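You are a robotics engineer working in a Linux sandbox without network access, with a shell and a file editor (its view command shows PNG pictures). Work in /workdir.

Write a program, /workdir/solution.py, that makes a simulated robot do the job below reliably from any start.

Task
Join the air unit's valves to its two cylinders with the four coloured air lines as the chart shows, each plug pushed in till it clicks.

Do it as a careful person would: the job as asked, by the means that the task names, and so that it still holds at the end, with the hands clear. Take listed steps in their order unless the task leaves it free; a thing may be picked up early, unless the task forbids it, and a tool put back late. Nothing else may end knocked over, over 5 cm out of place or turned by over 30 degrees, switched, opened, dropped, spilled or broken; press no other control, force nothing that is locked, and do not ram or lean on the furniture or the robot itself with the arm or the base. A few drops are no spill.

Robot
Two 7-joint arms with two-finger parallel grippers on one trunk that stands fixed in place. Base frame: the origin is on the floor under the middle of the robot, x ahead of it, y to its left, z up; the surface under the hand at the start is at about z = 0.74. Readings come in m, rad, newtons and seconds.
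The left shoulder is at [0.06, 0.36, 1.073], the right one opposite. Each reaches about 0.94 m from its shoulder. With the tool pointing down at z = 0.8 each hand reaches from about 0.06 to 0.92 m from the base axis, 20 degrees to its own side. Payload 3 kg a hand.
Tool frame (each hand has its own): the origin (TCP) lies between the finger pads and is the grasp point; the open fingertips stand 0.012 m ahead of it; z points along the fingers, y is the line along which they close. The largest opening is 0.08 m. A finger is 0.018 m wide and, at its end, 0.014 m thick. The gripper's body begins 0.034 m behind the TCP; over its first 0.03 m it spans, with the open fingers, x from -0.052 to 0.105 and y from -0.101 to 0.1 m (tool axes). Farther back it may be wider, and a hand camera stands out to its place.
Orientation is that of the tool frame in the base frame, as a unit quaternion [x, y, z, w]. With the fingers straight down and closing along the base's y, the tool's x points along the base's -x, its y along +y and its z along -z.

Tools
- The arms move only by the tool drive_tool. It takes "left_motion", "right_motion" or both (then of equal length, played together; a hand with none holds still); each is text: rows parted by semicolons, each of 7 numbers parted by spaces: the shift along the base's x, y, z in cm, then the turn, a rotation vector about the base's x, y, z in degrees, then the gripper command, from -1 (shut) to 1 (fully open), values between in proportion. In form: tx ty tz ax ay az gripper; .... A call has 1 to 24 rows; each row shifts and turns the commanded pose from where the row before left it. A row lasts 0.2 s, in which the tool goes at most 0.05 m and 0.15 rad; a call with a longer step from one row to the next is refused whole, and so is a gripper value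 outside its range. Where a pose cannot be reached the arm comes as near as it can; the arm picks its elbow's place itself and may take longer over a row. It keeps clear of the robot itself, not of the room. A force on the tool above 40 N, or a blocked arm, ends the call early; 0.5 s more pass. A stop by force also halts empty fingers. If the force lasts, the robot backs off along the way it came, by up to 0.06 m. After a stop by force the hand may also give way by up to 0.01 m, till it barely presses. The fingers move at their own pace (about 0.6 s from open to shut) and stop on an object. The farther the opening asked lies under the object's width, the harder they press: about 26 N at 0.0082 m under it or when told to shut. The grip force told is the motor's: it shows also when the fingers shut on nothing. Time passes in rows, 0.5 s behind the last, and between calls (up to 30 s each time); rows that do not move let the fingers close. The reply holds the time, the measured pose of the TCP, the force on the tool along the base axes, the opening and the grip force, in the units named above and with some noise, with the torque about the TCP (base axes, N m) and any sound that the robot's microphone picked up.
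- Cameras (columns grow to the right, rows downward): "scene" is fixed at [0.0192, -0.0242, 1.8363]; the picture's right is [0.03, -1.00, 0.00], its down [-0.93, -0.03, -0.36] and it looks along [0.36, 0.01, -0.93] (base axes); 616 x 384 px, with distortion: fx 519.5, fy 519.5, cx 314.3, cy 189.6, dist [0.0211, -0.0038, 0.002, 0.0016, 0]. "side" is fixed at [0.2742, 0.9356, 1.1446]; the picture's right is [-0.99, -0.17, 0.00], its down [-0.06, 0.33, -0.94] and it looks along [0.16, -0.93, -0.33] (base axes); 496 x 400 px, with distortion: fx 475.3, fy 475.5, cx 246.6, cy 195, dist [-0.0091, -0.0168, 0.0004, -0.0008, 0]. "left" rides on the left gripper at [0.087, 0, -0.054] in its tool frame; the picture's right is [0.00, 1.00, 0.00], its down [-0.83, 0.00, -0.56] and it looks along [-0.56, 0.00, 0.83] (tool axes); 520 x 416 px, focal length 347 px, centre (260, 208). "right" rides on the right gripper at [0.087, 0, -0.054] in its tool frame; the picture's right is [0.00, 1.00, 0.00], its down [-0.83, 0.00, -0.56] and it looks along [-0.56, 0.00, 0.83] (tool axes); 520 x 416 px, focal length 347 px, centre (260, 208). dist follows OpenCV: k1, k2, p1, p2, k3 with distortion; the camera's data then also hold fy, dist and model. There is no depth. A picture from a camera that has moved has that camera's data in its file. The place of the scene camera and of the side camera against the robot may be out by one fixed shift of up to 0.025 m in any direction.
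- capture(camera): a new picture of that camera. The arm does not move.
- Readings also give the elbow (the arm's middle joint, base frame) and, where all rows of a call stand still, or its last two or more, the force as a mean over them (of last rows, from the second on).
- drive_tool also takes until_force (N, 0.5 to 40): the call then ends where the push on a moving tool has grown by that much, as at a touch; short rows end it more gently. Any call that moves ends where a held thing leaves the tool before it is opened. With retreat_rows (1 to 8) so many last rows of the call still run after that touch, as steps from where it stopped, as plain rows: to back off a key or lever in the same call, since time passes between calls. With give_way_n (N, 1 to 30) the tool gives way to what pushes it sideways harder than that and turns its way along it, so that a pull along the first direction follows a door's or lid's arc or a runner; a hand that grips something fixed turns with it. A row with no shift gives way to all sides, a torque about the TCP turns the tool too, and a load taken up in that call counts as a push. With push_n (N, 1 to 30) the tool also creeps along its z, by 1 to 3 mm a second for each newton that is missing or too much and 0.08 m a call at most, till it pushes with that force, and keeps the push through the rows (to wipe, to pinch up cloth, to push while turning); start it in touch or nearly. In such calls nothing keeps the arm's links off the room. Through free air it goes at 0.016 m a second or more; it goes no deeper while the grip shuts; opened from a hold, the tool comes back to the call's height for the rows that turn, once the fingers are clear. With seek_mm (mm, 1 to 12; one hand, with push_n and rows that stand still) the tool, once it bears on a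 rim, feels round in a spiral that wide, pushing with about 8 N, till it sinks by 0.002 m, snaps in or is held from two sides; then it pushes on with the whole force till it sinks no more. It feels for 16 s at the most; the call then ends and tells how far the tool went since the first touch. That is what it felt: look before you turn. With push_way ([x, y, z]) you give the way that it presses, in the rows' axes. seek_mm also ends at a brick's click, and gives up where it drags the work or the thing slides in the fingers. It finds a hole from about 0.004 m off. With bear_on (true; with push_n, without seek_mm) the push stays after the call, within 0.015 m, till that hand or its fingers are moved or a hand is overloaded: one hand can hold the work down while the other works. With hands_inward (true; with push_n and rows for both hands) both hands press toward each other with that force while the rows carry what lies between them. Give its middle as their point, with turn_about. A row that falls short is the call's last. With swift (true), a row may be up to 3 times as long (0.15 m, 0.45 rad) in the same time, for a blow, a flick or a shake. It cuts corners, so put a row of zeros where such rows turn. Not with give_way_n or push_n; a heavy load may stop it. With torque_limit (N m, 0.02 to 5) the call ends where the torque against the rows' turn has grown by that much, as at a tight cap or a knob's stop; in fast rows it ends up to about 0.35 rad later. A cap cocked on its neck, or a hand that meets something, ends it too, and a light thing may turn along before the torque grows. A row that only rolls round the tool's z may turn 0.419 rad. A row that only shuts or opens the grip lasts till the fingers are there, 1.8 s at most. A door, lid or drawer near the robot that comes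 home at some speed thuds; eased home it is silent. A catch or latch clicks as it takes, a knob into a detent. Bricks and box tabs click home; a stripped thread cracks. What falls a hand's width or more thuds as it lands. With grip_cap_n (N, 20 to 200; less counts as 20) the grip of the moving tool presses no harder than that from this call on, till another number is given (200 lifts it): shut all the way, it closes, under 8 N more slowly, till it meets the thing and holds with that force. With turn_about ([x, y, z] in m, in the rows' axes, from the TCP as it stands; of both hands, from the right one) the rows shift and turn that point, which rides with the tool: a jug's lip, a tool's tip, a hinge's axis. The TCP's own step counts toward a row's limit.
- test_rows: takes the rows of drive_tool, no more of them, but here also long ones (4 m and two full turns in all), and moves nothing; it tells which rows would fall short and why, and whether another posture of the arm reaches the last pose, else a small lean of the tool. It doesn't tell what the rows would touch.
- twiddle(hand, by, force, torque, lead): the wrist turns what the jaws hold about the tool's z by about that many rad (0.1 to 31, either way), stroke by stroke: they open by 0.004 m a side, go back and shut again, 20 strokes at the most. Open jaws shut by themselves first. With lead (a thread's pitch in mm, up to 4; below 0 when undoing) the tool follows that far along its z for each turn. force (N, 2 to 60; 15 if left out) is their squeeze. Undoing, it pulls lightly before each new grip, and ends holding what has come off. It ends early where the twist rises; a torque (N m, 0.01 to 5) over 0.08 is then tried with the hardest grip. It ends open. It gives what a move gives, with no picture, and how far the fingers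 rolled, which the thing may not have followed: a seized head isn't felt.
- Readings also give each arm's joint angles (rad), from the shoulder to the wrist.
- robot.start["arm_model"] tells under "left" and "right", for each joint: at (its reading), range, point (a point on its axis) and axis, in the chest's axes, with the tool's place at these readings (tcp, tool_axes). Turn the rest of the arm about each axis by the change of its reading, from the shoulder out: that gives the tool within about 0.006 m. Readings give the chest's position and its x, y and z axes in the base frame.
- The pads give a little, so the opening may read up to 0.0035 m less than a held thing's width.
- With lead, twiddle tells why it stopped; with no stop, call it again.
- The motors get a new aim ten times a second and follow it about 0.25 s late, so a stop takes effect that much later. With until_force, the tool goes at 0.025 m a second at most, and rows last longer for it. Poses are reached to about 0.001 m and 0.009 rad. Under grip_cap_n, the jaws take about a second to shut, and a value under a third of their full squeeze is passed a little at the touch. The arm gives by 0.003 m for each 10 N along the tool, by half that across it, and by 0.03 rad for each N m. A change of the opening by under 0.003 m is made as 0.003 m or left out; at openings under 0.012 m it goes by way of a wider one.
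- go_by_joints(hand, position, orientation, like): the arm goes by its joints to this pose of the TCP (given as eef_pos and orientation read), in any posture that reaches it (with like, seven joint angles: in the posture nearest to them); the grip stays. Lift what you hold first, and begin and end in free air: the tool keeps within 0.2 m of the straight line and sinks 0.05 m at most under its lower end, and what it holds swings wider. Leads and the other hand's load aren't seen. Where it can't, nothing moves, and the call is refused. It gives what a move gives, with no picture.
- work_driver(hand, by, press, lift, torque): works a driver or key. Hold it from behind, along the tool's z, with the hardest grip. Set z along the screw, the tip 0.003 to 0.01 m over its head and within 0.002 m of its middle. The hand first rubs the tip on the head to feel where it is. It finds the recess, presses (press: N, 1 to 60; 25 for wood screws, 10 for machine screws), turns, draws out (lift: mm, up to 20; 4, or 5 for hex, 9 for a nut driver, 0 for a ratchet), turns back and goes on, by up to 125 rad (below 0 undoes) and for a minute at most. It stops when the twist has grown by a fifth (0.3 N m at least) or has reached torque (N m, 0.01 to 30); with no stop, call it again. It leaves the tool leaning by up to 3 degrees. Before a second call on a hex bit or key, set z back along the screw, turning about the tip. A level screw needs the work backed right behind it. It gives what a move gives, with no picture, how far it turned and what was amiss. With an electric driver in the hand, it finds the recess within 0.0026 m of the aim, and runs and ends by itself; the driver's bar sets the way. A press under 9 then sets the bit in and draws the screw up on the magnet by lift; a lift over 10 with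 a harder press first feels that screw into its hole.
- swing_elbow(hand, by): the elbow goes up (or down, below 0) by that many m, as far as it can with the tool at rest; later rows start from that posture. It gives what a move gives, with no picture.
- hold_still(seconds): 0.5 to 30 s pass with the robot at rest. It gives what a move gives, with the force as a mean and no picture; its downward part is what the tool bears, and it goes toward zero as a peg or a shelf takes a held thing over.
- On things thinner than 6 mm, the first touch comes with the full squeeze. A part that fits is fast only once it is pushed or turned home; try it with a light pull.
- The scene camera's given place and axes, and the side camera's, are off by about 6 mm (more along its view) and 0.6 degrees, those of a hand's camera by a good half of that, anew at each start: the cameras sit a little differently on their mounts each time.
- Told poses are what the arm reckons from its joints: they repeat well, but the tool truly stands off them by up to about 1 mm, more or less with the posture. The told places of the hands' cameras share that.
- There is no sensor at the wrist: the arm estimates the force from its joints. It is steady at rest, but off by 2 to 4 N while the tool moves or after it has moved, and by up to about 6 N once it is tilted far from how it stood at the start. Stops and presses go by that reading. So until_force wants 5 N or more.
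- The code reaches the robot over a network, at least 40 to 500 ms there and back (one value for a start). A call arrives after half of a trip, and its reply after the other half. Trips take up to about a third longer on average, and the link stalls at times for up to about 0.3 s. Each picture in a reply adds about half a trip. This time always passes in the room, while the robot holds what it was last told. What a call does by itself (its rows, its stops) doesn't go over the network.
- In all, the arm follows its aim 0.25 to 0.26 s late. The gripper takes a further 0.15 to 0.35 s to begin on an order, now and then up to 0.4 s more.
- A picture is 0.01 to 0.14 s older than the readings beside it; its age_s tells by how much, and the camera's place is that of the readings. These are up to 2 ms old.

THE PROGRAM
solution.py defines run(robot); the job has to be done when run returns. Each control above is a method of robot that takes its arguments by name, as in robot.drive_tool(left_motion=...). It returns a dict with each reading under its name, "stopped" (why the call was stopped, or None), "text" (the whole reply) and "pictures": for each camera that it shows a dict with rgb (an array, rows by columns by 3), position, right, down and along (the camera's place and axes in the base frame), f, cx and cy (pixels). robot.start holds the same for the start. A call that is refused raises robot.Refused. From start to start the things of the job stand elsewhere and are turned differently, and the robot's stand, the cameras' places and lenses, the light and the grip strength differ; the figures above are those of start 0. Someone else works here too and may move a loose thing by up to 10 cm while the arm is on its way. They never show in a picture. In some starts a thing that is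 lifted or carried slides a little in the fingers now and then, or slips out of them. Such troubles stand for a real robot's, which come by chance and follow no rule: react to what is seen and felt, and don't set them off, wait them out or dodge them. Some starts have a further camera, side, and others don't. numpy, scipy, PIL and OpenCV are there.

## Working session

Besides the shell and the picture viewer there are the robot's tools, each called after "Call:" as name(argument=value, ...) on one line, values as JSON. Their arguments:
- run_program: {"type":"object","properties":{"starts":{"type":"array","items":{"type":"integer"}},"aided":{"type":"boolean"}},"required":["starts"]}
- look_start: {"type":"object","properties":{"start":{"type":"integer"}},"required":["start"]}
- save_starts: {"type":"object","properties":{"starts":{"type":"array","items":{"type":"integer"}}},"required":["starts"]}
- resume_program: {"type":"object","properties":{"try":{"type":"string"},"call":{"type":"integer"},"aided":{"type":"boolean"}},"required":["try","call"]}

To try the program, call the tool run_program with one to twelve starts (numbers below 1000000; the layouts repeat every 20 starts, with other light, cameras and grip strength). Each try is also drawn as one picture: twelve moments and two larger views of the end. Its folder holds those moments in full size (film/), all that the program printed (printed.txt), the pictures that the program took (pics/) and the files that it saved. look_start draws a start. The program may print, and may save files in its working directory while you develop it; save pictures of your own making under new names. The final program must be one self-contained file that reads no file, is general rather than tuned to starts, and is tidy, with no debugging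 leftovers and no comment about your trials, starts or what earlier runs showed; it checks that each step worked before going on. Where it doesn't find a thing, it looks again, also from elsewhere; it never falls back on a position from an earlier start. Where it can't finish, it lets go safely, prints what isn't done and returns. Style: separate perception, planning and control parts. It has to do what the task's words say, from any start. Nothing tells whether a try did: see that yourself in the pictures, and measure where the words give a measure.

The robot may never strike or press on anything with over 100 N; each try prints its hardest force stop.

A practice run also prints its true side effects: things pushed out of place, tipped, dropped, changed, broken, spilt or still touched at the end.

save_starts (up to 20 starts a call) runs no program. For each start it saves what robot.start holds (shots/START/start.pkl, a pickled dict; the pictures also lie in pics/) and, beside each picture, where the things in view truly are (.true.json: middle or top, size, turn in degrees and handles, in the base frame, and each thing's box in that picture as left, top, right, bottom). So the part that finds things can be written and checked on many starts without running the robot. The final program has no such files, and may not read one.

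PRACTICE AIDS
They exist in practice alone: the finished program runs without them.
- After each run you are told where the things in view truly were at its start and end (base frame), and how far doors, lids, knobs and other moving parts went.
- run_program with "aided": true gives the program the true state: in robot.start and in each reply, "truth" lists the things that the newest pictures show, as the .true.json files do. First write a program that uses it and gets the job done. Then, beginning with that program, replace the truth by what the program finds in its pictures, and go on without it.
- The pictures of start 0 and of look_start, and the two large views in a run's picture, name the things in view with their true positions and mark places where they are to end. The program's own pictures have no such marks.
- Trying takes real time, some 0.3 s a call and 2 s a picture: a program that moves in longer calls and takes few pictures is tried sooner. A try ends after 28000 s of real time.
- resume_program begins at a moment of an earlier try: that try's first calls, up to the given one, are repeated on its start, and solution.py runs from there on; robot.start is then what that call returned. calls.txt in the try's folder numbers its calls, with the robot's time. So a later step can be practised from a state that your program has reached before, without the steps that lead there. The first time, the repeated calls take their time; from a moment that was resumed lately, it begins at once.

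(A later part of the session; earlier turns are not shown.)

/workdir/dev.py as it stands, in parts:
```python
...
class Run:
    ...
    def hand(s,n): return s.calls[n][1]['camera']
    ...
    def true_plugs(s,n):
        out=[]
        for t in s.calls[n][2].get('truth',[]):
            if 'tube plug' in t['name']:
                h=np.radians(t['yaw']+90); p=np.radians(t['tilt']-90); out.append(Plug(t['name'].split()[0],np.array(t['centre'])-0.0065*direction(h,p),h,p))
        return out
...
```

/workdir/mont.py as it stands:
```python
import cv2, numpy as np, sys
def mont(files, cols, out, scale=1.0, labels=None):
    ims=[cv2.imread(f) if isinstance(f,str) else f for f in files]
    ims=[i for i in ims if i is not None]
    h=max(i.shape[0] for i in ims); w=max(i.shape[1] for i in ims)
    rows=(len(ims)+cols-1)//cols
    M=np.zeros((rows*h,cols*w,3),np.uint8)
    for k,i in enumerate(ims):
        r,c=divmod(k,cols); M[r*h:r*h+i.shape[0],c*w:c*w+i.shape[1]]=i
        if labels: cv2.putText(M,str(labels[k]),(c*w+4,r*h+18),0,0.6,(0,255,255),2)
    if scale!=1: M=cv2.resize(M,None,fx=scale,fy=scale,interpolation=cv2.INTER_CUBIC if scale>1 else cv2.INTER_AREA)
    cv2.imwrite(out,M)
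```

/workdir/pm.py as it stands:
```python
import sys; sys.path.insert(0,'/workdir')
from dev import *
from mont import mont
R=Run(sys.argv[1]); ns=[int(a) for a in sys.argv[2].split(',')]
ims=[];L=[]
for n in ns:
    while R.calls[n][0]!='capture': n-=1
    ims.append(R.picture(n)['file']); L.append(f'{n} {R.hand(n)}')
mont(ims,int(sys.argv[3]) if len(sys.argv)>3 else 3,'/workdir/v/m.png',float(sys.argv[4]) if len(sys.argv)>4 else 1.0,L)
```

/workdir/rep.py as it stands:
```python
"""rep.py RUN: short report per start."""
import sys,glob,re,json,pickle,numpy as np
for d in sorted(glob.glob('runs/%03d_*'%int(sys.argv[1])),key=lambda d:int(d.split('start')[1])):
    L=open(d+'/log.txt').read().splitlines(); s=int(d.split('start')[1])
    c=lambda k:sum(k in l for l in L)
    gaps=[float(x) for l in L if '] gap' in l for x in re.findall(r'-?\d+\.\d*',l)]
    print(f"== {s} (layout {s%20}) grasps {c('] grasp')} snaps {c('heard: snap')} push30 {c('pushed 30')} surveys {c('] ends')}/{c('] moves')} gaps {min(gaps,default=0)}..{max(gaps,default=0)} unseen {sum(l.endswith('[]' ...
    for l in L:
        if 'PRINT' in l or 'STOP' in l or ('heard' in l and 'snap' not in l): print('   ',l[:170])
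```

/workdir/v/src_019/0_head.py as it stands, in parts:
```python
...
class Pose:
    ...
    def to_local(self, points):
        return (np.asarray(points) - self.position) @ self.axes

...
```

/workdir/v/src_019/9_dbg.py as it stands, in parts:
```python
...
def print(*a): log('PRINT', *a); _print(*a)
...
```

```bash
cd /workdir && python3 rep.py 023
```

```text
== 20 (layout 0) grasps 10 snaps 8 push30 0 surveys 11/11 gaps 0.5..2.2 unseen 2
    [96] PRINT FORCED DROP blue [-0.055  0.129  0.075]
    [98] PRINT Setback: the right hand ended 0.001 m short (forced drop)
    [120] PRINT Setback: the blue plug has slid between the fingers
    [278] PRINT All four lines are joined as the chart shows.
== 21 (layout 1) grasps 11 snaps 8 push30 0 surveys 14/12 gaps -0.7..1.9 unseen 0
    [20] PRINT FORCED DROP green [-0.097 -0.394  0.041]
    [22] PRINT Setback: the right hand ended 0.254 m short (forced drop)
    [43] PRINT FORCED DROP blue [ 0.062 -0.344  0.28 ]
    [44]     heard: thud
    [45] PRINT Setback: the right hand ended 0.015 m short (forced drop)
    [90] PRINT FORCED DROP green [-0.073 -0.134  0.074]
    [92] PRINT Setback: the left hand ended 0.019 m short (forced drop)
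    [298] PRINT All four lines are joined as the chart shows.
== 22 (layout 2) grasps 13 snaps 8 push30 0 surveys 17/14 gaps -0.3..1.1 unseen 2
    [22] PRINT FORCED DROP blue [-0.088 -0.009  0.371]
    [23]     heard: thud
    [24] PRINT Setback: the left hand ended 0.193 m short (forced drop)
    [69] PRINT FORCED DROP red [-0.072  0.194  0.074]
    [71] PRINT Setback: the right hand ended 0.017 m short (forced drop)
    [92] PRINT FORCED DROP red [-0.047  0.181  0.076]
    [94] PRINT Setback: the left hand ended 0.017 m short (forced drop)
    [190] PRINT Setback: the green plug has slid between the fingers
    [232] PRINT Setback: the hand met something on its way down to the blue line
    [340] PRINT All four lines are joined as the chart shows.
== 23 (layout 3) grasps 13 snaps 8 push30 2 surveys 13/13 gaps 0.1..1.9 unseen 2
    [94] PRINT FORCED DROP yellow [-0.055 -0.197  0.075]
    [96] PRINT Setback: the left hand ended 0.001 m short (forced drop)
    [126] PRINT Setback: the yellow plug has slid between the fingers
    [171] PRINT FORCED DROP blue [ 0.075 -0.312  0.251]
    [172]     heard: thud
    [173] PRINT Setback: the right hand ended 0.046 m short (forced drop)
    [198] PRINT Setback: the blue plug has slid between the fingers
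    [223] PRINT FORCED DROP blue [-0.078  0.168  0.37 ]
    [224]     heard: thud
    [225] PRINT Setback: the left hand ended 0.016 m short (forced drop)
    [337] PRINT All four lines are joined as the chart shows.
== 24 (layout 4) grasps 11 snaps 8 push30 0 surveys 11/11 gaps 0.1..1.9 unseen 0
    [22] PRINT FORCED DROP green [-0.051 -0.365  0.365]
    [23]     heard: thud
    [24] PRINT Setback: the right hand ended 0.184 m short (forced drop)
    [46] PRINT FORCED DROP blue [-0.078  0.163  0.338]
    [47]     heard: thud
    [48] PRINT Setback: the right hand ended 0.273 m short (forced drop)
    [67]     heard: thud
    [67]     STOP stopped in row 9 (left hand): the held thing left the tool; the commanded pose is now the measured one
    [67] PRINT Setback: the left hand ended 0.133 m short (stopped in row 9 (left hand): the held thing left the tool; the commanded pose is now the measured one)
    [274] PRINT All four lines are joined as the chart shows.
== 25 (layout 5) grasps 9 snaps 8 push30 0 surveys 9/9 gaps 0.2..2.5 unseen 2
    [166] PRINT FORCED DROP yellow [-0.051  0.347  0.358]
    [167]     heard: thud
    [168] PRINT Setback: the left hand ended 0.599 m short (forced drop)
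    [231] PRINT All four lines are joined as the chart shows.
== 26 (layout 6) grasps 12 snaps 6 push30 0 surveys 47/17 gaps -0.2..1.5 unseen 0
    [70] PRINT FORCED DROP red [-0.073  0.333  0.37 ]
    [71]     heard: thud
    [72] PRINT Setback: the left hand ended 0.082 m short (forced drop)
    [118] PRINT Setback: the green plug has slid between the fingers
    [163] PRINT FORCED DROP yellow [0.134 0.311 0.128]
    [164]     heard: thud
    [165] PRINT Setback: the left hand ended 0.182 m short (forced drop)
    [192] PRINT Setback: the hand met something on its way down to the red line
    [213] PRINT Setback: the hand met something on its way down to the red line
    [238] PRINT FORCED DROP red [-0.1    0.332  0.328]
    [239]     heard: thud
    [240] PRINT Setback: the left hand ended 0.017 m short (forced drop)
    [263] PRINT Setback: from close by, the red plug is not where it can be taken
    [378] PRINT Setback: the fingers are 0.0000 m apart, which is not a tube's width
    [415] PRINT Not done: the yellow plug is not in 2A; the yellow plug is not in LIFT IN
== 27 (layout 7) grasps 14 snaps 8 push30 0 surveys 15/15 gaps -0.3..1.3 unseen 2
    [20] PRINT FORCED DROP green [ 0.085 -0.383  0.138]
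    [21]     heard: thud
    [22] PRINT Setback: the right hand ended 0.159 m short (forced drop)
    [68]     STOP stopped in row 5 (left hand): the held thing left the tool; the commanded pose is now the measured one
    [68] PRINT Setback: the left hand ended 0.079 m short (stopped in row 5 (left hand): the held thing left the tool; the commanded pose is now the measured one)
    [111] PRINT FORCED DROP blue [-0.039 -0.337  0.059]
    [113] PRINT Setback: the right hand ended 0.236 m short (forced drop)
    [160] PRINT FORCED DROP blue [-0.054  0.128  0.075]
    [162] PRINT Setback: the left hand ended 0.001 m short (forced drop)
    [184] PRINT Setback: the blue plug has slid between the fingers
    [271] PRINT Setback: the red plug has slid between the fingers
    [361] PRINT All four lines are joined as the chart shows.
== 28 (layout 8) grasps 11 snaps 8 push30 0 surveys 11/11 gaps 0.4..1.1 unseen 1
    [23] PRINT FORCED DROP blue [-0.139  0.057  0.107]
    [25] PRINT Setback: the right hand ended 0.012 m short (forced drop)
    [47] PRINT FORCED DROP blue [-0.1    0.054  0.324]
    [48]     heard: thud
    [49] PRINT Setback: the left hand ended 0.021 m short (forced drop)
    [69] PRINT FORCED DROP blue [-0.099  0.061  0.329]
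    [70]     heard: thud
    [71] PRINT Setback: the right hand ended 0.017 m short (forced drop)
    [279] PRINT All four lines are joined as the chart shows.
== 29 (layout 9) grasps 14 snaps 8 push30 0 surveys 22/14 gaps -0.5..1.5 unseen 1
    [20] PRINT FORCED DROP blue [ 0.086 -0.36   0.166]
    [21]     heard: thud
    [22] PRINT Setback: the right hand ended 0.132 m short (forced drop)
    [45] PRINT FORCED DROP green [-0.105 -0.078  0.26 ]
    [46]     heard: thud
    [47] PRINT Setback: the right hand ended 0.169 m short (forced drop)
    [119] PRINT FORCED DROP yellow [-0.074 -0.22   0.37 ]
    [120]     heard: thud
    [121] PRINT Setback: the left hand ended 0.006 m short (forced drop)
    [261] PRINT Setback: the fingers are 0.0178 m apart, which is not a plug's width
    [280] PRINT Setback: the hand met something on its way down to the red line
    [295] PRINT Setback: the fingers are 0.0178 m apart, which is not a plug's width
    [359] PRINT All four lines are joined as the chart shows.
== 30 (layout 10) grasps 12 snaps 8 push30 0 surveys 12/12 gaps 0.2..1.3 unseen 0
    [23] PRINT FORCED DROP blue [-0.118  0.063  0.221]
    [24]     heard: thud
    [25] PRINT Setback: the right hand ended 0.128 m short (forced drop)
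    [48] PRINT FORCED DROP blue [-0.136  0.057  0.135]
    [50] PRINT Setback: the left hand ended 0.041 m short (forced drop)
    [72] PRINT FORCED DROP blue [-0.093  0.084  0.362]
    [73]     heard: thud
    [74] PRINT Setback: the left hand ended 0.101 m short (forced drop)
    [91] PRINT Setback: the hand met something on its way down to the blue line
    [293] PRINT All four lines are joined as the chart shows.
== 31 (layout 11) grasps 14 snaps 8 push30 0 surveys 14/14 gaps 0.1..1.3 unseen 2
    [20] PRINT FORCED DROP green [ 0.081 -0.418  0.166]
    [21]     heard: thud
    [22] PRINT Setback: the right hand ended 0.131 m short (forced drop)
    [42] PRINT FORCED DROP green [ 0.102 -0.445  0.041]
    [44] PRINT Setback: the right hand ended 0.258 m short (forced drop)
    [116] PRINT FORCED DROP blue [-0.093  0.101  0.291]
    [117]     heard: thud
    [118] PRINT Setback: the right hand ended 0.206 m short (forced drop)
    [134] PRINT Setback: the hand met something on its way down to the blue line
    [148] PRINT Setback: the fingers are 0.0183 m apart, which is not a plug's width
    [271] PRINT Setback: the red plug has slid between the fingers
    [337] PRINT All four lines are joined as the chart shows.
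```

```bash
cd /workdir && sed -n '/^\[15[0-9]\] ends/,$p' runs/023_start26/log.txt | grep -v '] gap' | cut -c1-230 | tail -75; python3 - <<'E'
import sys; sys.path.insert(0,'/workdir')
from dev import *
R=Run('023_start26')
for n in range(155,415):
    if R.calls[n][0]=='capture':
        P=[p for p in R.true_plugs(n) if p.colour=='yellow']
        s=[(R.unit.frame.to_local(p.centre).round(3).tolist(),round(np.degrees(p.heading))) for p in P]
        if s and s!=globals().get('last'): print(n,R.hand(n),s)
        if s: last=s
print(R.unit.frame.to_local(R.chart.frame.position),np.degrees(R.chart.frame.heading))
E
```

```text
[192] down True [ 0.9 -0.2 11.7]
[192] PRINT Setback: the hand met something on its way down to the red line
[200] ends {'red': [(-0.112, 0.32, 60), (-0.088, 0.321, 76)], 'yellow': [(0.198, 0.159, -107)]}
[203] ends {'red': [(-0.112, 0.321, 60), (-0.088, 0.322, 76)], 'yellow': [(0.198, 0.159, -107)]}
[206] ends {'red': [(-0.112, 0.321, 60), (-0.089, 0.322, 75)], 'yellow': [(0.197, 0.158, -107)]}
[209] ends {'red': [(-0.112, 0.321, 60), (-0.089, 0.322, 75)], 'yellow': [(0.197, 0.158, -107)]}
[209] moves [('red', 'left', False, 0, 7.9), ('red', 'left', False, 0, 8.3), ('red', 'left', False, 3, 6.1), ('red', 'left', False, 0, 8.8)]
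[211] grasp red moved [ 1.  -0.4] skew -12 lean 6 open 0.025 cost 2.17 clear 0.0474
[213] down True [-0.  -0.4  9.9]
[213] PRINT Setback: the hand met something on its way down to the red line
[221] ends {'red': [(-0.116, 0.329, 58), (-0.087, 0.324, 82)], 'yellow': [(0.197, 0.159, -106)]}
[224] ends {'red': [(-0.116, 0.329, 59), (-0.087, 0.324, 81)], 'yellow': [(0.197, 0.159, -106)]}
[227] ends {'red': [(-0.116, 0.33, 58), (-0.087, 0.324, 80)], 'yellow': [(0.197, 0.158, -107)]}
[230] ends {'red': [(-0.116, 0.33, 58), (-0.087, 0.324, 80)], 'yellow': [(0.197, 0.158, -107)]}
[230] moves [('red', 'left', False, 0, 5.7), ('red', 'left', False, 0, 6.1), ('red', 'left', False, 0, 6.6), ('red', 'left', False, 3, 6.4)]
[232] grasp red moved [ 1.1 -0.4] skew -36 lean 6 open 0.042 cost 0.63 clear 0.0553
[235] down False [-0.1 -0.1  0.8]
[238] PRINT FORCED DROP red [-0.1    0.332  0.328]
[239]     heard: thud
[240] PRINT Setback: the left hand ended 0.017 m short (forced drop)
[252] ends {'red': [(-0.08, 0.275, -47), (-0.034, 0.337, -39)], 'yellow': [(0.197, 0.158, -107)]}
[255] ends {'red': [(-0.08, 0.275, -47), (-0.023, 0.337, -33)], 'yellow': [(0.197, 0.158, -107)]}
[258] ends {'red': [(-0.06, 0.261, -44), (-0.011, 0.329, -35), (-0.08, 0.275, -47), (-0.023, 0.337, -33)], 'yellow': [(0.197, 0.158, -107)]}
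[261] ends {'red': [(-0.06, 0.261, -44), (0.003, 0.324, -33), (-0.011, 0.329, -35), (-0.052, 0.243, -46), (-0.08, 0.275, -47), (-0.023, 0.337, -33)], 'yellow': [(0.197, 0.158, -107)]}
[261] moves [('red', 'left', False, 3, 4.1), ('red', 'left', False, 3, 4.1), ('red', 'left', False, 3, 4.5), ('red', 'left', False, 3, 4.6)]
[263] PRINT Setback: from close by, the red plug is not where it can be taken
[271] ends {'red': [(-0.047, 0.233, -48), (0.013, 0.322, -27)], 'yellow': [(0.197, 0.159, -106)]}
[274] ends {'red': [(-0.047, 0.233, -48), (0.013, 0.322, -26)], 'yellow': [(0.197, 0.159, -106)]}
[277] ends {'red': [(-0.047, 0.233, -48), (0.013, 0.322, -27)], 'yellow': [(0.197, 0.158, -108)]}
[280] ends {'red': [(-0.047, 0.233, -48), (0.013, 0.321, -25)], 'yellow': [(0.197, 0.158, -108)]}
[280] moves [('red', 'left', False, 0, 4.7), ('red', 'left', False, 0, 5.1), ('red', 'left', False, 0, 5.6), ('red', 'left', False, 3, 3.8)]
[282] grasp red moved [1.1 0.6] skew 0 lean 6 open 0.026 cost 0.0 clear 0.0153
[285] down False [ 1.  -0.3  0.5]
[292] held (array([0.5, 0. , 0.5]), 1.5)
[294] touch [-8.5  0.2  0.6] 0 True
[295]     heard: snap
[295] pushed 22 [1.2 0.2 0. ] 1
[306] ends {'red': [(-0.143, 0.018, -72)], 'yellow': [(0.197, 0.159, -107)]}
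[309] ends {'red': [(-0.143, 0.018, -72)], 'yellow': [(0.197, 0.159, -107)]}
[312] ends {'red': [(-0.142, 0.018, -72)], 'yellow': [(0.198, 0.159, -108)]}
[315] ends {'red': [(-0.142, 0.018, -72)], 'yellow': [(0.198, 0.159, -108)]}
[315] moves [('red', 'left', False, 3, 1.0), ('red', 'right', False, 3, 2.9), ('red', 'left', False, None, 9.8), ('red', 'right', True, None, 10.0)]
[317] grasp red moved [0.7 0.7] skew 0 lean 6 open 0.026 cost 0.0 clear 0.0083
[320] down False [-0.2  0.9  0. ]
[323] held (array([-0.5, -0. , -1. ]), 0.5)
[325] touch [-12.    0.3   0.3] 0 True
[326]     heard: snap
[326] pushed 22 [-1.2  0.2  0.3] 1
[337] ends {'yellow': [(0.197, 0.159, -107)]}
[340] ends {'yellow': [(0.197, 0.159, -107)]}
[343] ends {'yellow': [(0.197, 0.158, -107)]}
[346] ends {'yellow': [(0.197, 0.158, -107)]}
[346] moves [('yellow', 'left', 4, 12.2), ('yellow', 'left', 3, 12.3), ('yellow', 'left', 5, 12.4), ('yellow', 'left', 5, 12.7)]
[350] down False [-0.2  0.3  0.5]
[351] pinch yellow [0.23  0.275 0.013] 69 [-0.136  0.14   0.016] -94 rest 0.122 opening 0.0022
[357] clinging [ 4.6 -1.   0.7] [0.067 0.214 0.051]
[364] ends {'yellow': [(0.111, 0.12, -75)]}
[367] ends {'yellow': [(0.111, 0.12, -75)]}
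[370] ends {'yellow': [(0.112, 0.119, -75)]}
[373] ends {'yellow': [(0.112, 0.119, -75)]}
[373] moves [('yellow', 'left', 5, 13.5), ('yellow', 'left', 6, 13.7), ('yellow', 'left', 6, 13.9), ('yellow', 'left', 6, 14.5)]
[377] down False [-0.2  0.2  0.4]
[378] pinch yellow [0.141 0.225 0.013] -11 [-0.13   0.14   0.016] -90 rest 0.164 opening 0.0
[378] PRINT Setback: the fingers are 0.0000 m apart, which is not a tube's width
[392] ends {'yellow': [(0.118, 0.121, -69)]}
[395] ends {'yellow': [(0.118, 0.121, -69)]}
[398] ends {'yellow': [(0.118, 0.121, -68)]}
[401] ends {'yellow': [(0.118, 0.121, -68)]}
[401] moves []
[404] ends {'yellow': [(0.118, 0.121, -67)]}
[407] ends {'yellow': [(0.118, 0.121, -67)]}
[410] ends {'yellow': [(0.118, 0.121, -67)]}
[413] ends {'yellow': [(0.118, 0.121, -67)]}
[413] moves []
[415] PRINT Not done: the yellow plug is not in 2A; the yellow plug is not in LIFT IN
155 left [([0.165, 0.312, 0.007], -13), ([0.155, 0.269, 0.007], -13)]
175 left [([0.267, 0.139, 0.007], 264), ([0.199, 0.159, 0.007], 252)]
363 left [([0.272, 0.151, 0.01], 9), ([0.113, 0.121, 0.008], -75)]
388 left [([0.272, 0.153, 0.01], 4), ([0.119, 0.121, 0.007], -66)]
[ 0.30055193 -0.04858624  0.        ] -8.471707860318128
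```

```bash
cd /workdir && python3 pm.py 023_start26 155,175,345,363,369,412 3 1.0
```

```text
(no output)
```

View /workdir/v/m.png

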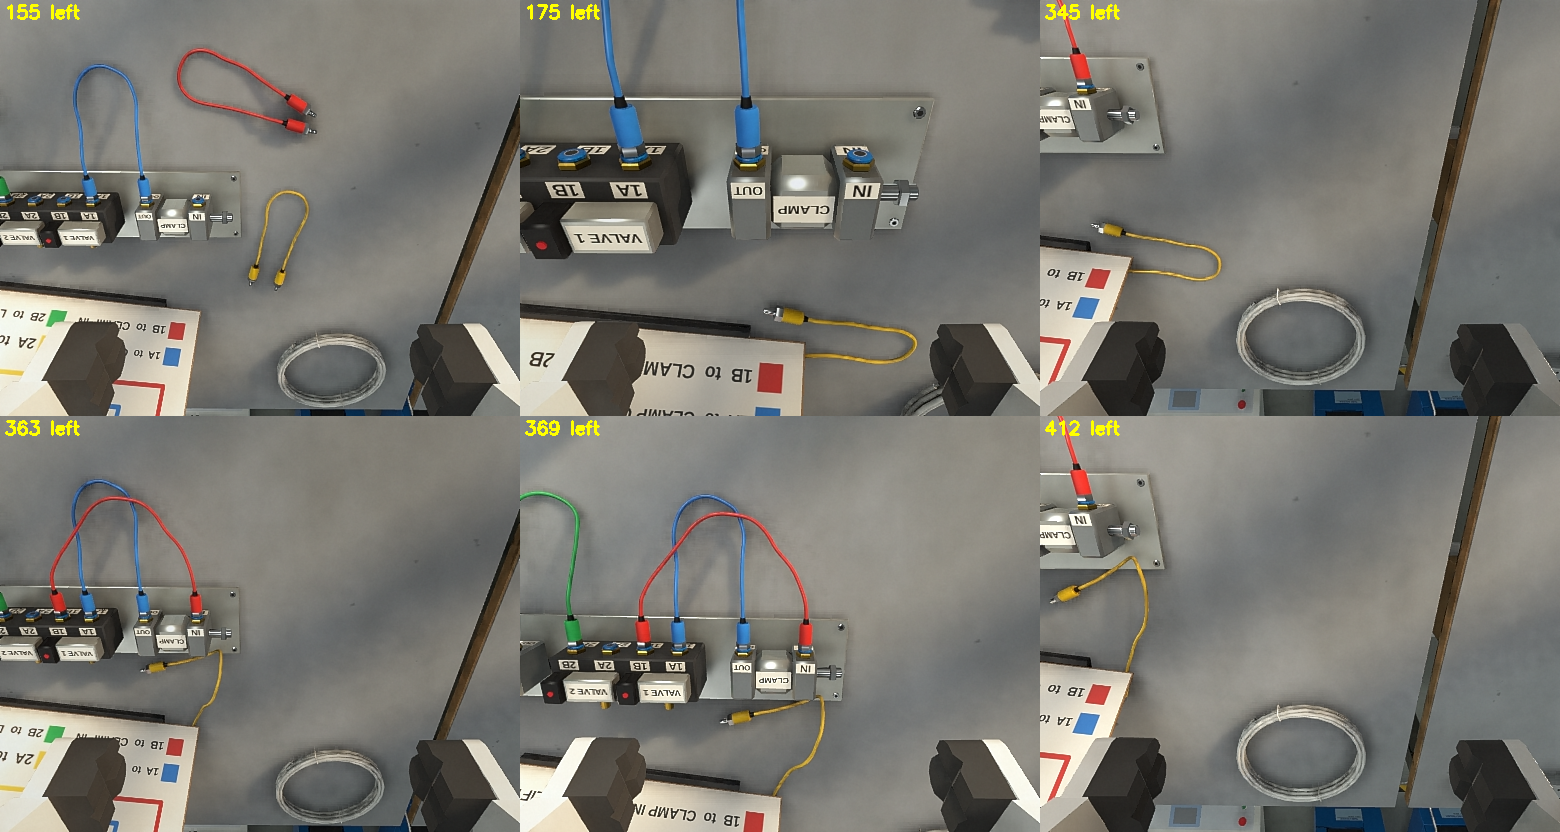

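```bash
cd /workdir && cat build.sh && wc -l src/* && cat src/0_head.py && cat src/2_plan.py
```

```text
#!/bin/bash
# build.sh dbg | final
cd /workdir
if [ "$1" = final ]; then cat src/[0-4]_*.py | grep -v -E '^\s*log\(' > solution.py; else cat src/[0-4]_*.py src/9_dbg.py > solution.py; fi
python3 -m py_compile solution.py && wc -l solution.py
  150 src/0_head.py
  510 src/1_see.py
  325 src/2_plan.py
  122 src/3_act.py
  350 src/4_job.py
   29 src/9_dbg.py
 1486 total
"""Joins the air unit's valves to its cylinders with the four coloured air lines, as the chart shows.

Lengths are in metres and angles in radians, in the base frame unless a name says otherwise.
"""
from collections import Counter
from dataclasses import dataclass, replace
from itertools import product

import cv2
import numpy as np
from scipy.ndimage import map_coordinates, maximum_filter
from scipy.optimize import least_squares, minimize
from scipy.spatial.transform import Rotation

HANDS = ("left", "right")
SIDES = {"left": 1, "right": -1}
UP = np.array([0.0, 0.0, 1.0])
NOMINAL_TABLE = 0.74
HUES = {"red": 2.0, "yellow": 46.0, "green": 138.0, "blue": 213.0}

# The unit's ports from left to right, and their places along its front.
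PORT_NAMES = ("CLAMP IN", "CLAMP OUT", "1A", "1B", "2A", "2B", "LIFT OUT", "LIFT IN")
PORT_OFFSETS = np.array([0.196, 0.128, 0.057, 0.019, -0.019, -0.057, -0.128, -0.196])
PORT_HEIGHT = 0.042
VALVE_PORTS = (2, 3, 4, 5)
TABLE_DEPTH = 0.235             # from the ports to the table's front edge

# The chart draws the same row of ports as coloured dots. Its sheet leans back; the outline is
# given from the point on the table under the middle of that row.
CHART_DOTS = 0.87 * PORT_OFFSETS
CHART_DOT_HEIGHT = 0.166
CHART_SHEET = np.array([[-0.09, -0.212, 0.0], [-0.09, 0.212, 0.0], [0.064, 0.212, 0.27], [0.064, -0.212, 0.27]])

# A plug's parts as (place along its axis, radius), counted from the middle of its coloured body.
PLUG_RADIUS, PLUG_TAIL, PLUG_SHOULDER = 0.007, -0.017, 0.017
PLUG_SLEEVE = ((PLUG_TAIL, 0.0025), (-0.011, 0.0033))
PLUG_BODY = ((-0.011, 0.006), (-0.009, PLUG_RADIUS), (0.011, PLUG_RADIUS))
PLUG_NUT = ((0.011, 0.0073), (PLUG_SHOULDER, 0.0073))
TUBE_RADIUS = 0.002
TUBE_LENGTH = 0.29
TRACE_STEP = 0.007


def direction(heading, pitch=0.0):
    return np.array([np.cos(heading) * np.cos(pitch), np.sin(heading) * np.cos(pitch), np.sin(pitch)])


def wrapped(angle):
    return (angle + np.pi) % (2 * np.pi) - np.pi


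def grid(*axes):
    return np.stack(np.meshgrid(*axes, indexing="ij"), axis=-1).reshape(-1, len(axes))


@dataclass(frozen=True)
class Pose:
    """A frame: its origin, and its axes as the columns of a matrix."""
    position: np.ndarray
    axes: np.ndarray

    def to_base(self, points):
        return self.position + np.asarray(points) @ self.axes.T

    def to_local(self, points):
        return (np.asarray(points) - self.position) @ self.axes

    def shifted(self, shift):
        return Pose(self.position + shift, self.axes)

    @property
    def heading(self):
        """The way the frame faces, taken from its y axis, which points to its left."""
        return np.arctan2(-self.axes[0, 1], self.axes[1, 1])

    @property
    def lean(self):
        """Of a tool: how far its fingers are tipped forward."""
        return np.arcsin(self.axes[:, 2] @ direction(self.heading))


def upright_pose(position, heading):
    return Pose(np.asarray(position, float), Rotation.from_euler("z", heading).as_matrix())


def tool_pose(position, heading, lean=0.0):
    """Fingers down with the camera behind them; lean tips the fingers forward."""
    turn = Rotation.from_euler("ZY", [heading, -lean]).as_matrix()
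    return Pose(np.asarray(position, float), turn @ np.diag([-1.0, 1.0, -1.0]))


@dataclass(frozen=True)
class Unit:
    """The air unit. Its frame lies on the table under the middle of the port faces, x into the ports."""
    frame: Pose

    @property
    def table(self):
        return self.frame.position[2]

    @property
    def heading(self):
        return self.frame.heading

    def port(self, index):
        return self.frame.to_base([0.0, PORT_OFFSETS[index], PORT_HEIGHT])


@dataclass(frozen=True)
class Chart:
    """Where the chart stands, and for each colour the (valve port, cylinder port) that it asks for."""
    frame: Pose
    lines: dict


@dataclass(frozen=True)
class Plug:
    """A plug: the middle of its coloured body, and the way its stem points."""
    colour: str
    centre: np.ndarray
    heading: float
    pitch: float = 0.0

    @property
    def axis(self):
        return direction(self.heading, self.pitch)


@dataclass(frozen=True)
class LooseEnd:
    """A plug on the table, the view that shows it, and the tube as far as it could be followed.

    curl tells to which side of the plug the line bends, from 1 (left) to -1 (right).
    """
    plug: Plug
    view: "View"
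    tube: np.ndarray
    curl: float


@dataclass(frozen=True)
class TubeSpot:
    """A place where a tube lies on the table. It runs on at that heading, for the length rest, to a loose plug."""
    colour: str
    point: np.ndarray
    heading: float
    rest: float
    view: "View"



# ======================================================================================
# Planning
# ======================================================================================

SHOULDER = np.array([0.06, 0.36, 1.073])
WRIST = np.array([0.0, 0.0, -0.207])    # in tool axes
WRIST_OFFSET = 0.088                    # from there toward the shoulder, to where the forearm ends

LEAN = np.radians(6)                    # lifts the gripper's front over the valves' buttons
STEEP_LEAN = np.radians(17)             # for a plug that lies close under the ports
BACK_LEAN = np.radians(-16)             # for a plug that lies close to the shoulder
HOVER = 0.09
HANG_HEIGHT = 0.37                      # a line held at this height hangs free of the table
LIFT_OFF = (0.295, 0.345)               # between these heights its other plug leaves the table

# The unit's left half as blocks on the table: (x from, x to, y from, y to, top).
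UNIT_BLOCKS = ((-0.022, 0.088, 0.0, 0.25, 0.004), (0.009, 0.057, 0.115, 0.21, 0.055), (0.022, 0.042, 0.21, 0.24, 0.04),
               (0.009, 0.085, 0.0, 0.078, 0.056), (0.022, 0.05, 0.0, 0.076, 0.087))
CHART_BLOCKS = ((-0.11, 0.16, -0.22, 0.22, 0.07), (-0.06, 0.16, -0.22, 0.22, 0.14),
                (-0.02, 0.16, -0.22, 0.22, 0.21), (0.02, 0.16, -0.22, 0.22, 0.28))


# ---- Room to move ---------------------------------------------------------------------

def wrist_heading(hand, pose):
    """The tool's heading, counted the way round that the wrist can turn, and what is left of its range."""
    x, y, _ = pose.position - SHOULDER * [1, SIDES[hand], 1]
    middle = np.arctan2(y, x) - SIDES[hand] * np.radians(45)
    turn = wrapped(pose.heading - middle)
    return middle + turn, np.radians(155) - abs(turn)


def strain(hand, *poses):
    """How badly these poses suit the arm: more as it is stretched, folded or twisted, infinite out of reach."""
    x, y, z = (np.array([pose.to_base(WRIST) for pose in poses]) - SHOULDER * [1, SIDES[hand], 1]).T
    outward = np.hypot(x, y) - WRIST_OFFSET
    longest, shortest = np.hypot(outward, z).max(), np.hypot(outward, np.maximum(z, 0)).min()
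    turn_left = min(wrist_heading(hand, pose)[1] for pose in poses)
    if longest > 0.705 or shortest < 0.185 or turn_left < 0:
        return np.inf
    return 2 * longest + 50 * max(0.0, 0.215 - shortest) + 6 * max(0.0, 0.3 - turn_left)


def poses_between(hand, start, end, spacing):
    """Evenly spaced poses from start to end."""
    swing = (wrist_heading(hand, end)[0] - wrist_heading(hand, start)[0]) * UP
    tilt = (Rotation.from_rotvec(-swing) * Rotation.from_matrix(end.axes @ start.axes.T)).as_rotvec()
    shift = end.position - start.position
    count = int(np.ceil(max(np.linalg.norm(shift) / spacing, np.linalg.norm(swing + tilt) / 0.125, 1)))
    return [Pose(start.position + share * shift,
                 (Rotation.from_rotvec(share * swing) * Rotation.from_rotvec(share * tilt)).as_matrix() @ start.axes)
            for share in np.linspace(0, 1, count + 1)]


def hand_underside(opening):
    """Points on the fingers, the gripper's body, its camera and the wrist, in tool axes."""
    def sheet(x_from, x_to, half_width, z):
        return grid(np.linspace(x_from, x_to, int((x_to - x_from) / 0.008) + 2),
                    np.linspace(-half_width, half_width, int(half_width / 0.004) + 2), [z])

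    finger = np.vstack([grid([-0.009, 0, 0.009], [0, 0.007, 0.014], [0.012]), grid([-0.011, 0.011], [0.018], [-0.005]),
                        grid([-0.012, 0.012], [0.025], [-0.02])]) + [0, opening / 2, 0]
    wrist = [[0.09 * np.cos(a), 0.09 * np.sin(a), z] for a in np.arange(0, 6.2, 0.3) for z in (-0.1, -0.2)]
    return np.vstack([finger, finger * [1, -1, 1], sheet(-0.032, 0.032, 0.102, -0.034),
                      sheet(-0.052, -0.036, 0.04, -0.04), sheet(0.065, 0.105, 0.025, -0.036), wrist])


class Room:
    """What the hands must keep off: the unit, the plugs in its ports and the chart."""

    def __init__(self, unit, chart, filled_ports):
        self.unit, self.chart, self.filled_ports = unit, chart, filled_ports
        blocks = [*UNIT_BLOCKS, *[(x0, x1, -y1, -y0, top) for x0, x1, y0, y1, top in UNIT_BLOCKS]]
        blocks += [(0.0, 0.009, y - 0.009, y + 0.009, 0.051) for y in PORT_OFFSETS]
        blocks += [(-0.036, 0.0, y - 0.0075, y + 0.0075, 0.0495) for y in PORT_OFFSETS[sorted(filled_ports)]]
        self.solids = [(unit.frame, np.array(blocks))] + ([(chart.frame, np.array(CHART_BLOCKS))] if chart else [])

    def distance(self, points):
        """From the nearest of these points to the nearest block; below 0 inside one."""
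        nearest = np.inf
        for frame, blocks in self.solids:
            x, y, z = frame.to_local(points).T[..., None]
            gaps = np.stack([np.maximum(blocks[:, 0] - x, x - blocks[:, 1]),
                             np.maximum(blocks[:, 2] - y, y - blocks[:, 3]), z - blocks[:, 4]])
            nearest = min(nearest, (np.linalg.norm(np.maximum(gaps, 0), axis=0) + np.minimum(gaps.max(0), 0)).min())
        return nearest

    def clearance(self, pose, opening):
        return self.distance(pose.to_base(hand_underside(opening)))

    def spot(self, x, y, z, heading=0.0, lean=LEAN):
        """A pose of the tool, given in the unit's frame."""
        return tool_pose(self.unit.frame.to_base([x, y, z]), self.unit.heading + heading, lean)

    def parking(self, hand):
        """Where a hand waits, out of the other one's way."""
        return self.spot(-0.12, 0.52 * SIDES[hand], HANG_HEIGHT, lean=0.0)

    def raised(self, pose, height):
        return pose.shifted(max(0.0, self.unit.table + height - pose.position[2]) * UP)

    def route(self, hand, start, end):
        """Up, across and down, no higher than it has to be."""
        for height in (0.075, 0.12, 0.2, HANG_HEIGHT):
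            across = [self.raised(start, height), self.raised(end, height)]
            if all(self.clearance(pose, 0.04) > 0.012 for pose in poses_between(hand, *across, 0.02)):
                break
        return [*across, end]

    def seated_port(self, colour):
        """The port that holds one plug of that line, or None."""
        return next((port for port in self.chart.lines[colour] if port in self.filled_ports), None)


# ---- Grasps ---------------------------------------------------------------------------

@dataclass(frozen=True)
class Grasp:
    """A pose of the tool at a lying plug. grip is the TCP in the plug's frame."""
    pose: Pose
    lean: float
    grip: np.ndarray
    opening: float
    cost: float


def swept_by_fingers(pose, opening):
    """Points of the table that the fingers come down on and sweep as they shut."""
    points = grid(np.linspace(-0.01, 0.01, 9), np.linspace(0.006, opening / 2 + 0.015, 10), [0.012])
    return pose.to_base(np.vstack([points, points * [1, -1, 1]]))


def plan_grasp(hand, plug, view, room, backward=False):
    """The best way to take a lying plug, or None.

    The fingers may come down askew, as the plug turns into line when they shut.
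    """
    grasps = []
    for skew, lean in grid(np.radians([0, -12, 12, -24, 24, -36, 36]), [LEAN, STEEP_LEAN, BACK_LEAN]):
        fingertips = 0.012 * np.cos(lean) + 0.009 * abs(np.sin(lean))
        grip = np.array([0.012 * skew ** 2 - 0.002, 0.0, fingertips + 0.0022 - PLUG_RADIUS])
        pose = tool_pose(plug_frame(plug).to_base(grip), plug.heading + skew + backward * np.pi, lean)
        if strain(hand, pose) == np.inf:
            continue
        for play in (0.012, 0.007):
            opening = play + 2 * (PLUG_RADIUS / np.cos(skew) + 0.009 * abs(np.tan(skew)))
            clearance = room.clearance(pose, opening)
            if clearance > 0.001:
                cost = (abs(skew) + 4 * abs(lean - LEAN) + 5 * (lean < 0) + 30 * (0.012 - play)
                        + 200 * max(0.0, 0.007 - clearance) + 30 * litter(view, swept_by_fingers(pose, opening), plug))
                grasps.append(Grasp(pose, lean, grip, opening, cost))
    return min(grasps, key=lambda grasp: grasp.cost, default=None)


def held_plug(tool, grasp, colour):
    """Where the plug is if the tool still holds it as it was grasped."""
    return Plug(colour, upright_pose(tool.position, tool.heading).to_base(-grasp.grip), tool.heading)


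def seating_pose(room, port, tool, grasp, plug):
    """The tool's pose with the held plug home in that port; None if the plug has slid or tipped too far."""
    grip = plug_frame(plug).to_local(tool.position)
    pose = tool_pose(plug_frame(plug_in_port(room.unit, port, plug.colour)).to_base(grip), room.unit.heading,
                     grasp.lean - np.clip(plug.pitch, -np.radians(12), grasp.lean - np.radians(3)))
    firm = np.linalg.norm(grip - grasp.grip) < 0.0052 and -np.radians(14) < plug.pitch < np.radians(7)
    return pose if firm and room.clearance(pose, 2 * PLUG_RADIUS) > 0.001 else None


# ---- Carrying a line ------------------------------------------------------------------

def lifting_route(room, grasp):
    """Lifts a line where it lies, clear of the unit, till it hangs, and takes it to the front of the unit."""
    x, y, _ = room.unit.frame.to_local(grasp.position)
    if x > -0.07 and abs(y) > 0.25:
        x, y = min(x, 0.06), np.sign(y) * max(abs(y), 0.31)
    else:
        x = np.clip(x, -0.1, -0.07)
    return [grasp.shifted(0.05 * UP), *(room.spot(x, y, height) for height in (*LIFT_OFF, HANG_HEIGHT)),
            room.spot(min(x, -0.07), y, HANG_HEIGHT)]


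def landing_route(room, first, second, beyond):
    """Lowers a hanging line to its first port from that far beyond the second, where its other plug comes to lie.

    The hand moves on as it sinks, so the tube stays taut while that plug tips over.
    """
    y, span = PORT_OFFSETS[first], PORT_OFFSETS[second] - PORT_OFFSETS[first]
    slope = ((-0.075, 0.0, HANG_HEIGHT), (-0.075, 0.0, LIFT_OFF[1]), (-0.08, 0.04, 0.32), (-0.1, 0.11, 0.275),
             (-0.13, 0.15, 0.19), (-0.14, np.inf, 0.095))
    return [room.spot(x, y + np.sign(span) * max(abs(span) + beyond - gone, 0.0), z, lean=LEAN if z > 0.25 else -LEAN)
            for x, gone, z in slope]


def landing_zone(room, first, second):
    """Points of the table that the line will cover as it comes down."""
    near, far = PORT_OFFSETS[first], PORT_OFFSETS[second]
    far += np.sign(far - near) * 0.07
    return room.unit.frame.to_base(grid(np.linspace(-0.18, -0.08, 6), np.linspace(near, far, 12), [0.0]))


def free_spot(room, hand, views, colour, point, heading=0.0):
    """A bare place of the table before the unit and near that point, where a plug of that line can be laid."""
    y, port = np.clip(room.unit.frame.to_local(point)[1], -0.2, 0.2), room.seated_port(colour)
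    if port is not None:
        y = np.clip(y, PORT_OFFSETS[port] - 0.13, PORT_OFFSETS[port] + 0.13)
    patch = grid(np.linspace(-0.04, 0.04, 21), np.linspace(-0.04, 0.04, 21), [0.0])
    others = [other for other in HUES if other != colour]

    def cost(spot):
        pose = room.spot(*spot, heading)
        return (40 * max(litter(view, pose.position + patch, colours=others) for view in views)
                + 6 * abs(spot[1] - y) + 10 * abs(spot[0] + 0.13) + min(strain(hand, pose), 10))

    return min(grid([-0.1, -0.13, -0.16], y + np.arange(-0.09, 0.091, 0.03), [0.0]), key=cost)


# ---- What to do next ------------------------------------------------------------------

@dataclass(frozen=True)
class Carry:
    """Take this end with this hand to this port, or with no port to a free spot.

    A line whose other end is loose too is lifted till it hangs, and is then lowered along the landing.
    """
    end: LooseEnd
    hand: str
    backward: bool
    port: object
    landing: list
    cost: float

    @property
    def key(self):
        return self.end.plug.colour, self.hand, self.backward, self.port


@dataclass(frozen=True)
class Drag:
    """Pinch a tube at the first pose and draw it to the second, which brings its plug to where it can be taken."""
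    OPENING = 0.02
    spot: TubeSpot
    hand: str
    start: Pose
    end: Pose
    cost: float

    @property
    def key(self):
        return self.spot.colour, self.hand, round(self.spot.rest / 0.03)


def plan_carries(colour, ends, room):
    """All ways to take a plug of that line. ends holds each colour's loose ends."""
    others = [end for other in ends if other != colour for end in ends[other]]
    buried = any(lies_under(own.view, colour, own.tube, other.plug.colour, other.tube)
                 for own in ends[colour] for other in others)
    ports, carries = room.chart.lines[colour], []
    for end, hand, backward in product(ends[colour], HANDS, (False, True)):
        grasp = plan_grasp(hand, end.plug, end.view, room, backward)
        if grasp is None:
            continue
        cost = grasp.cost + 2.5 * buried
        carries.append(Carry(end, hand, backward, None, [], cost + 9 + strain(hand, grasp.pose)))
        for port, other_port in (ports, ports[::-1]):
            if backward or grasp.lean < 0 or port in room.filled_ports:
                continue
            poses = [grasp.pose, *(room.spot(x, PORT_OFFSETS[port], PORT_HEIGHT) for x in (-0.055, -0.02))]
            if other_port in room.filled_ports:
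                carries.append(Carry(end, hand, backward, port, [], cost + strain(hand, *poses)))
                continue
            poses += lifting_route(room, grasp.pose)
            first_cost = cost + 4 + landing_cost(end, others, room, port, other_port)
            for beyond in (0.055, 0.03, 0.0):
                landing = landing_route(room, port, other_port, beyond)
                carries.append(Carry(end, hand, backward, port, landing,
                                     first_cost - 18 * beyond + strain(hand, *poses, *landing)))
    return [carry for carry in carries if carry.cost < np.inf]


def landing_cost(end, others, room, first, second):
    """Counts against a line curling the wrong way, other lines in the way, and a long line laid before a short one.

    A line that itself lies before the unit is better taken early.
    """
    wrong_curl = (1 - end.curl * np.sign(PORT_OFFSETS[second] - PORT_OFFSETS[first])) / 2
    zone = landing_zone(room, first, second)[:, None, :2]
    in_the_way = any(np.linalg.norm(zone - other.tube[:, :2], axis=2).min() < 0.025 for other in others)
    covers = any(port not in room.filled_ports for port in range(min(first, second) + 1, max(first, second)))
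    x, y, _ = room.unit.frame.to_local(end.plug.centre)
    before_unit = x < 0 and abs(y) < 0.24
    return 4 * wrong_curl + 3 * in_the_way + 2.5 * covers + 0.6 * (first not in VALVE_PORTS) - 1.2 * before_unit


def plan_drags(spots, room, views):
    """All ways to draw a line by one of these spots of its tube, till its loose plug lies in the open."""
    drags, unit = [], room.unit
    for spot, hand in product(spots, HANDS):
        seated = room.seated_port(spot.colour)
        if seated is None:
            side, toward = np.sign(unit.frame.to_local(spot.point)[1]), spot.point
        else:
            side = np.sign(PORT_OFFSETS[list(room.chart.lines[spot.colour])].mean() - PORT_OFFSETS[seated])
            toward = unit.port(seated) + side * TUBE_LENGTH * unit.frame.axes[:, 1]
        heading = unit.heading + side * np.interp(spot.rest, [0.05, 0.13], np.radians([50, 90]))
        goal = (unit.frame.to_base(free_spot(room, hand, views, spot.colour, toward))
                - min(spot.rest, 0.09) * direction(heading) + 0.016 * UP)
        others, turn = [other for other in HUES if other != spot.colour], wrapped(heading - spot.heading)
        if np.linalg.norm(goal - spot.point) < 0.03 and abs(turn) < 0.5:
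            continue
        if seated is not None:
            tail = plug_frame(plug_in_port(unit, seated, spot.colour)).to_base([PLUG_TAIL, 0, 0])
            if np.linalg.norm(goal - tail) > TUBE_LENGTH - spot.rest:
                continue
        for skew, half_turn in grid(np.radians([0, -30, 30]), [0, np.pi]):
            start = tool_pose(spot.point + (0.013 - TUBE_RADIUS) * UP, spot.heading + skew + half_turn)
            end = tool_pose(goal, start.heading + turn)
            clearance = min(room.clearance(start, Drag.OPENING), room.clearance(end.shifted(0.006 * UP), Drag.OPENING))
            if clearance > 0.002 and abs(wrist_heading(hand, end)[0] - wrist_heading(hand, start)[0] - turn) < 1:
                clutter = litter(spot.view, swept_by_fingers(start, Drag.OPENING), colours=others)
                cost = (0 if seated is not None else 9) + 15 * spot.rest + abs(skew) + 60 * clutter
                drags.append(Drag(spot, hand, start, end, cost + strain(hand, start, end)))
    return [drag for drag in drags if drag.cost < np.inf]
```

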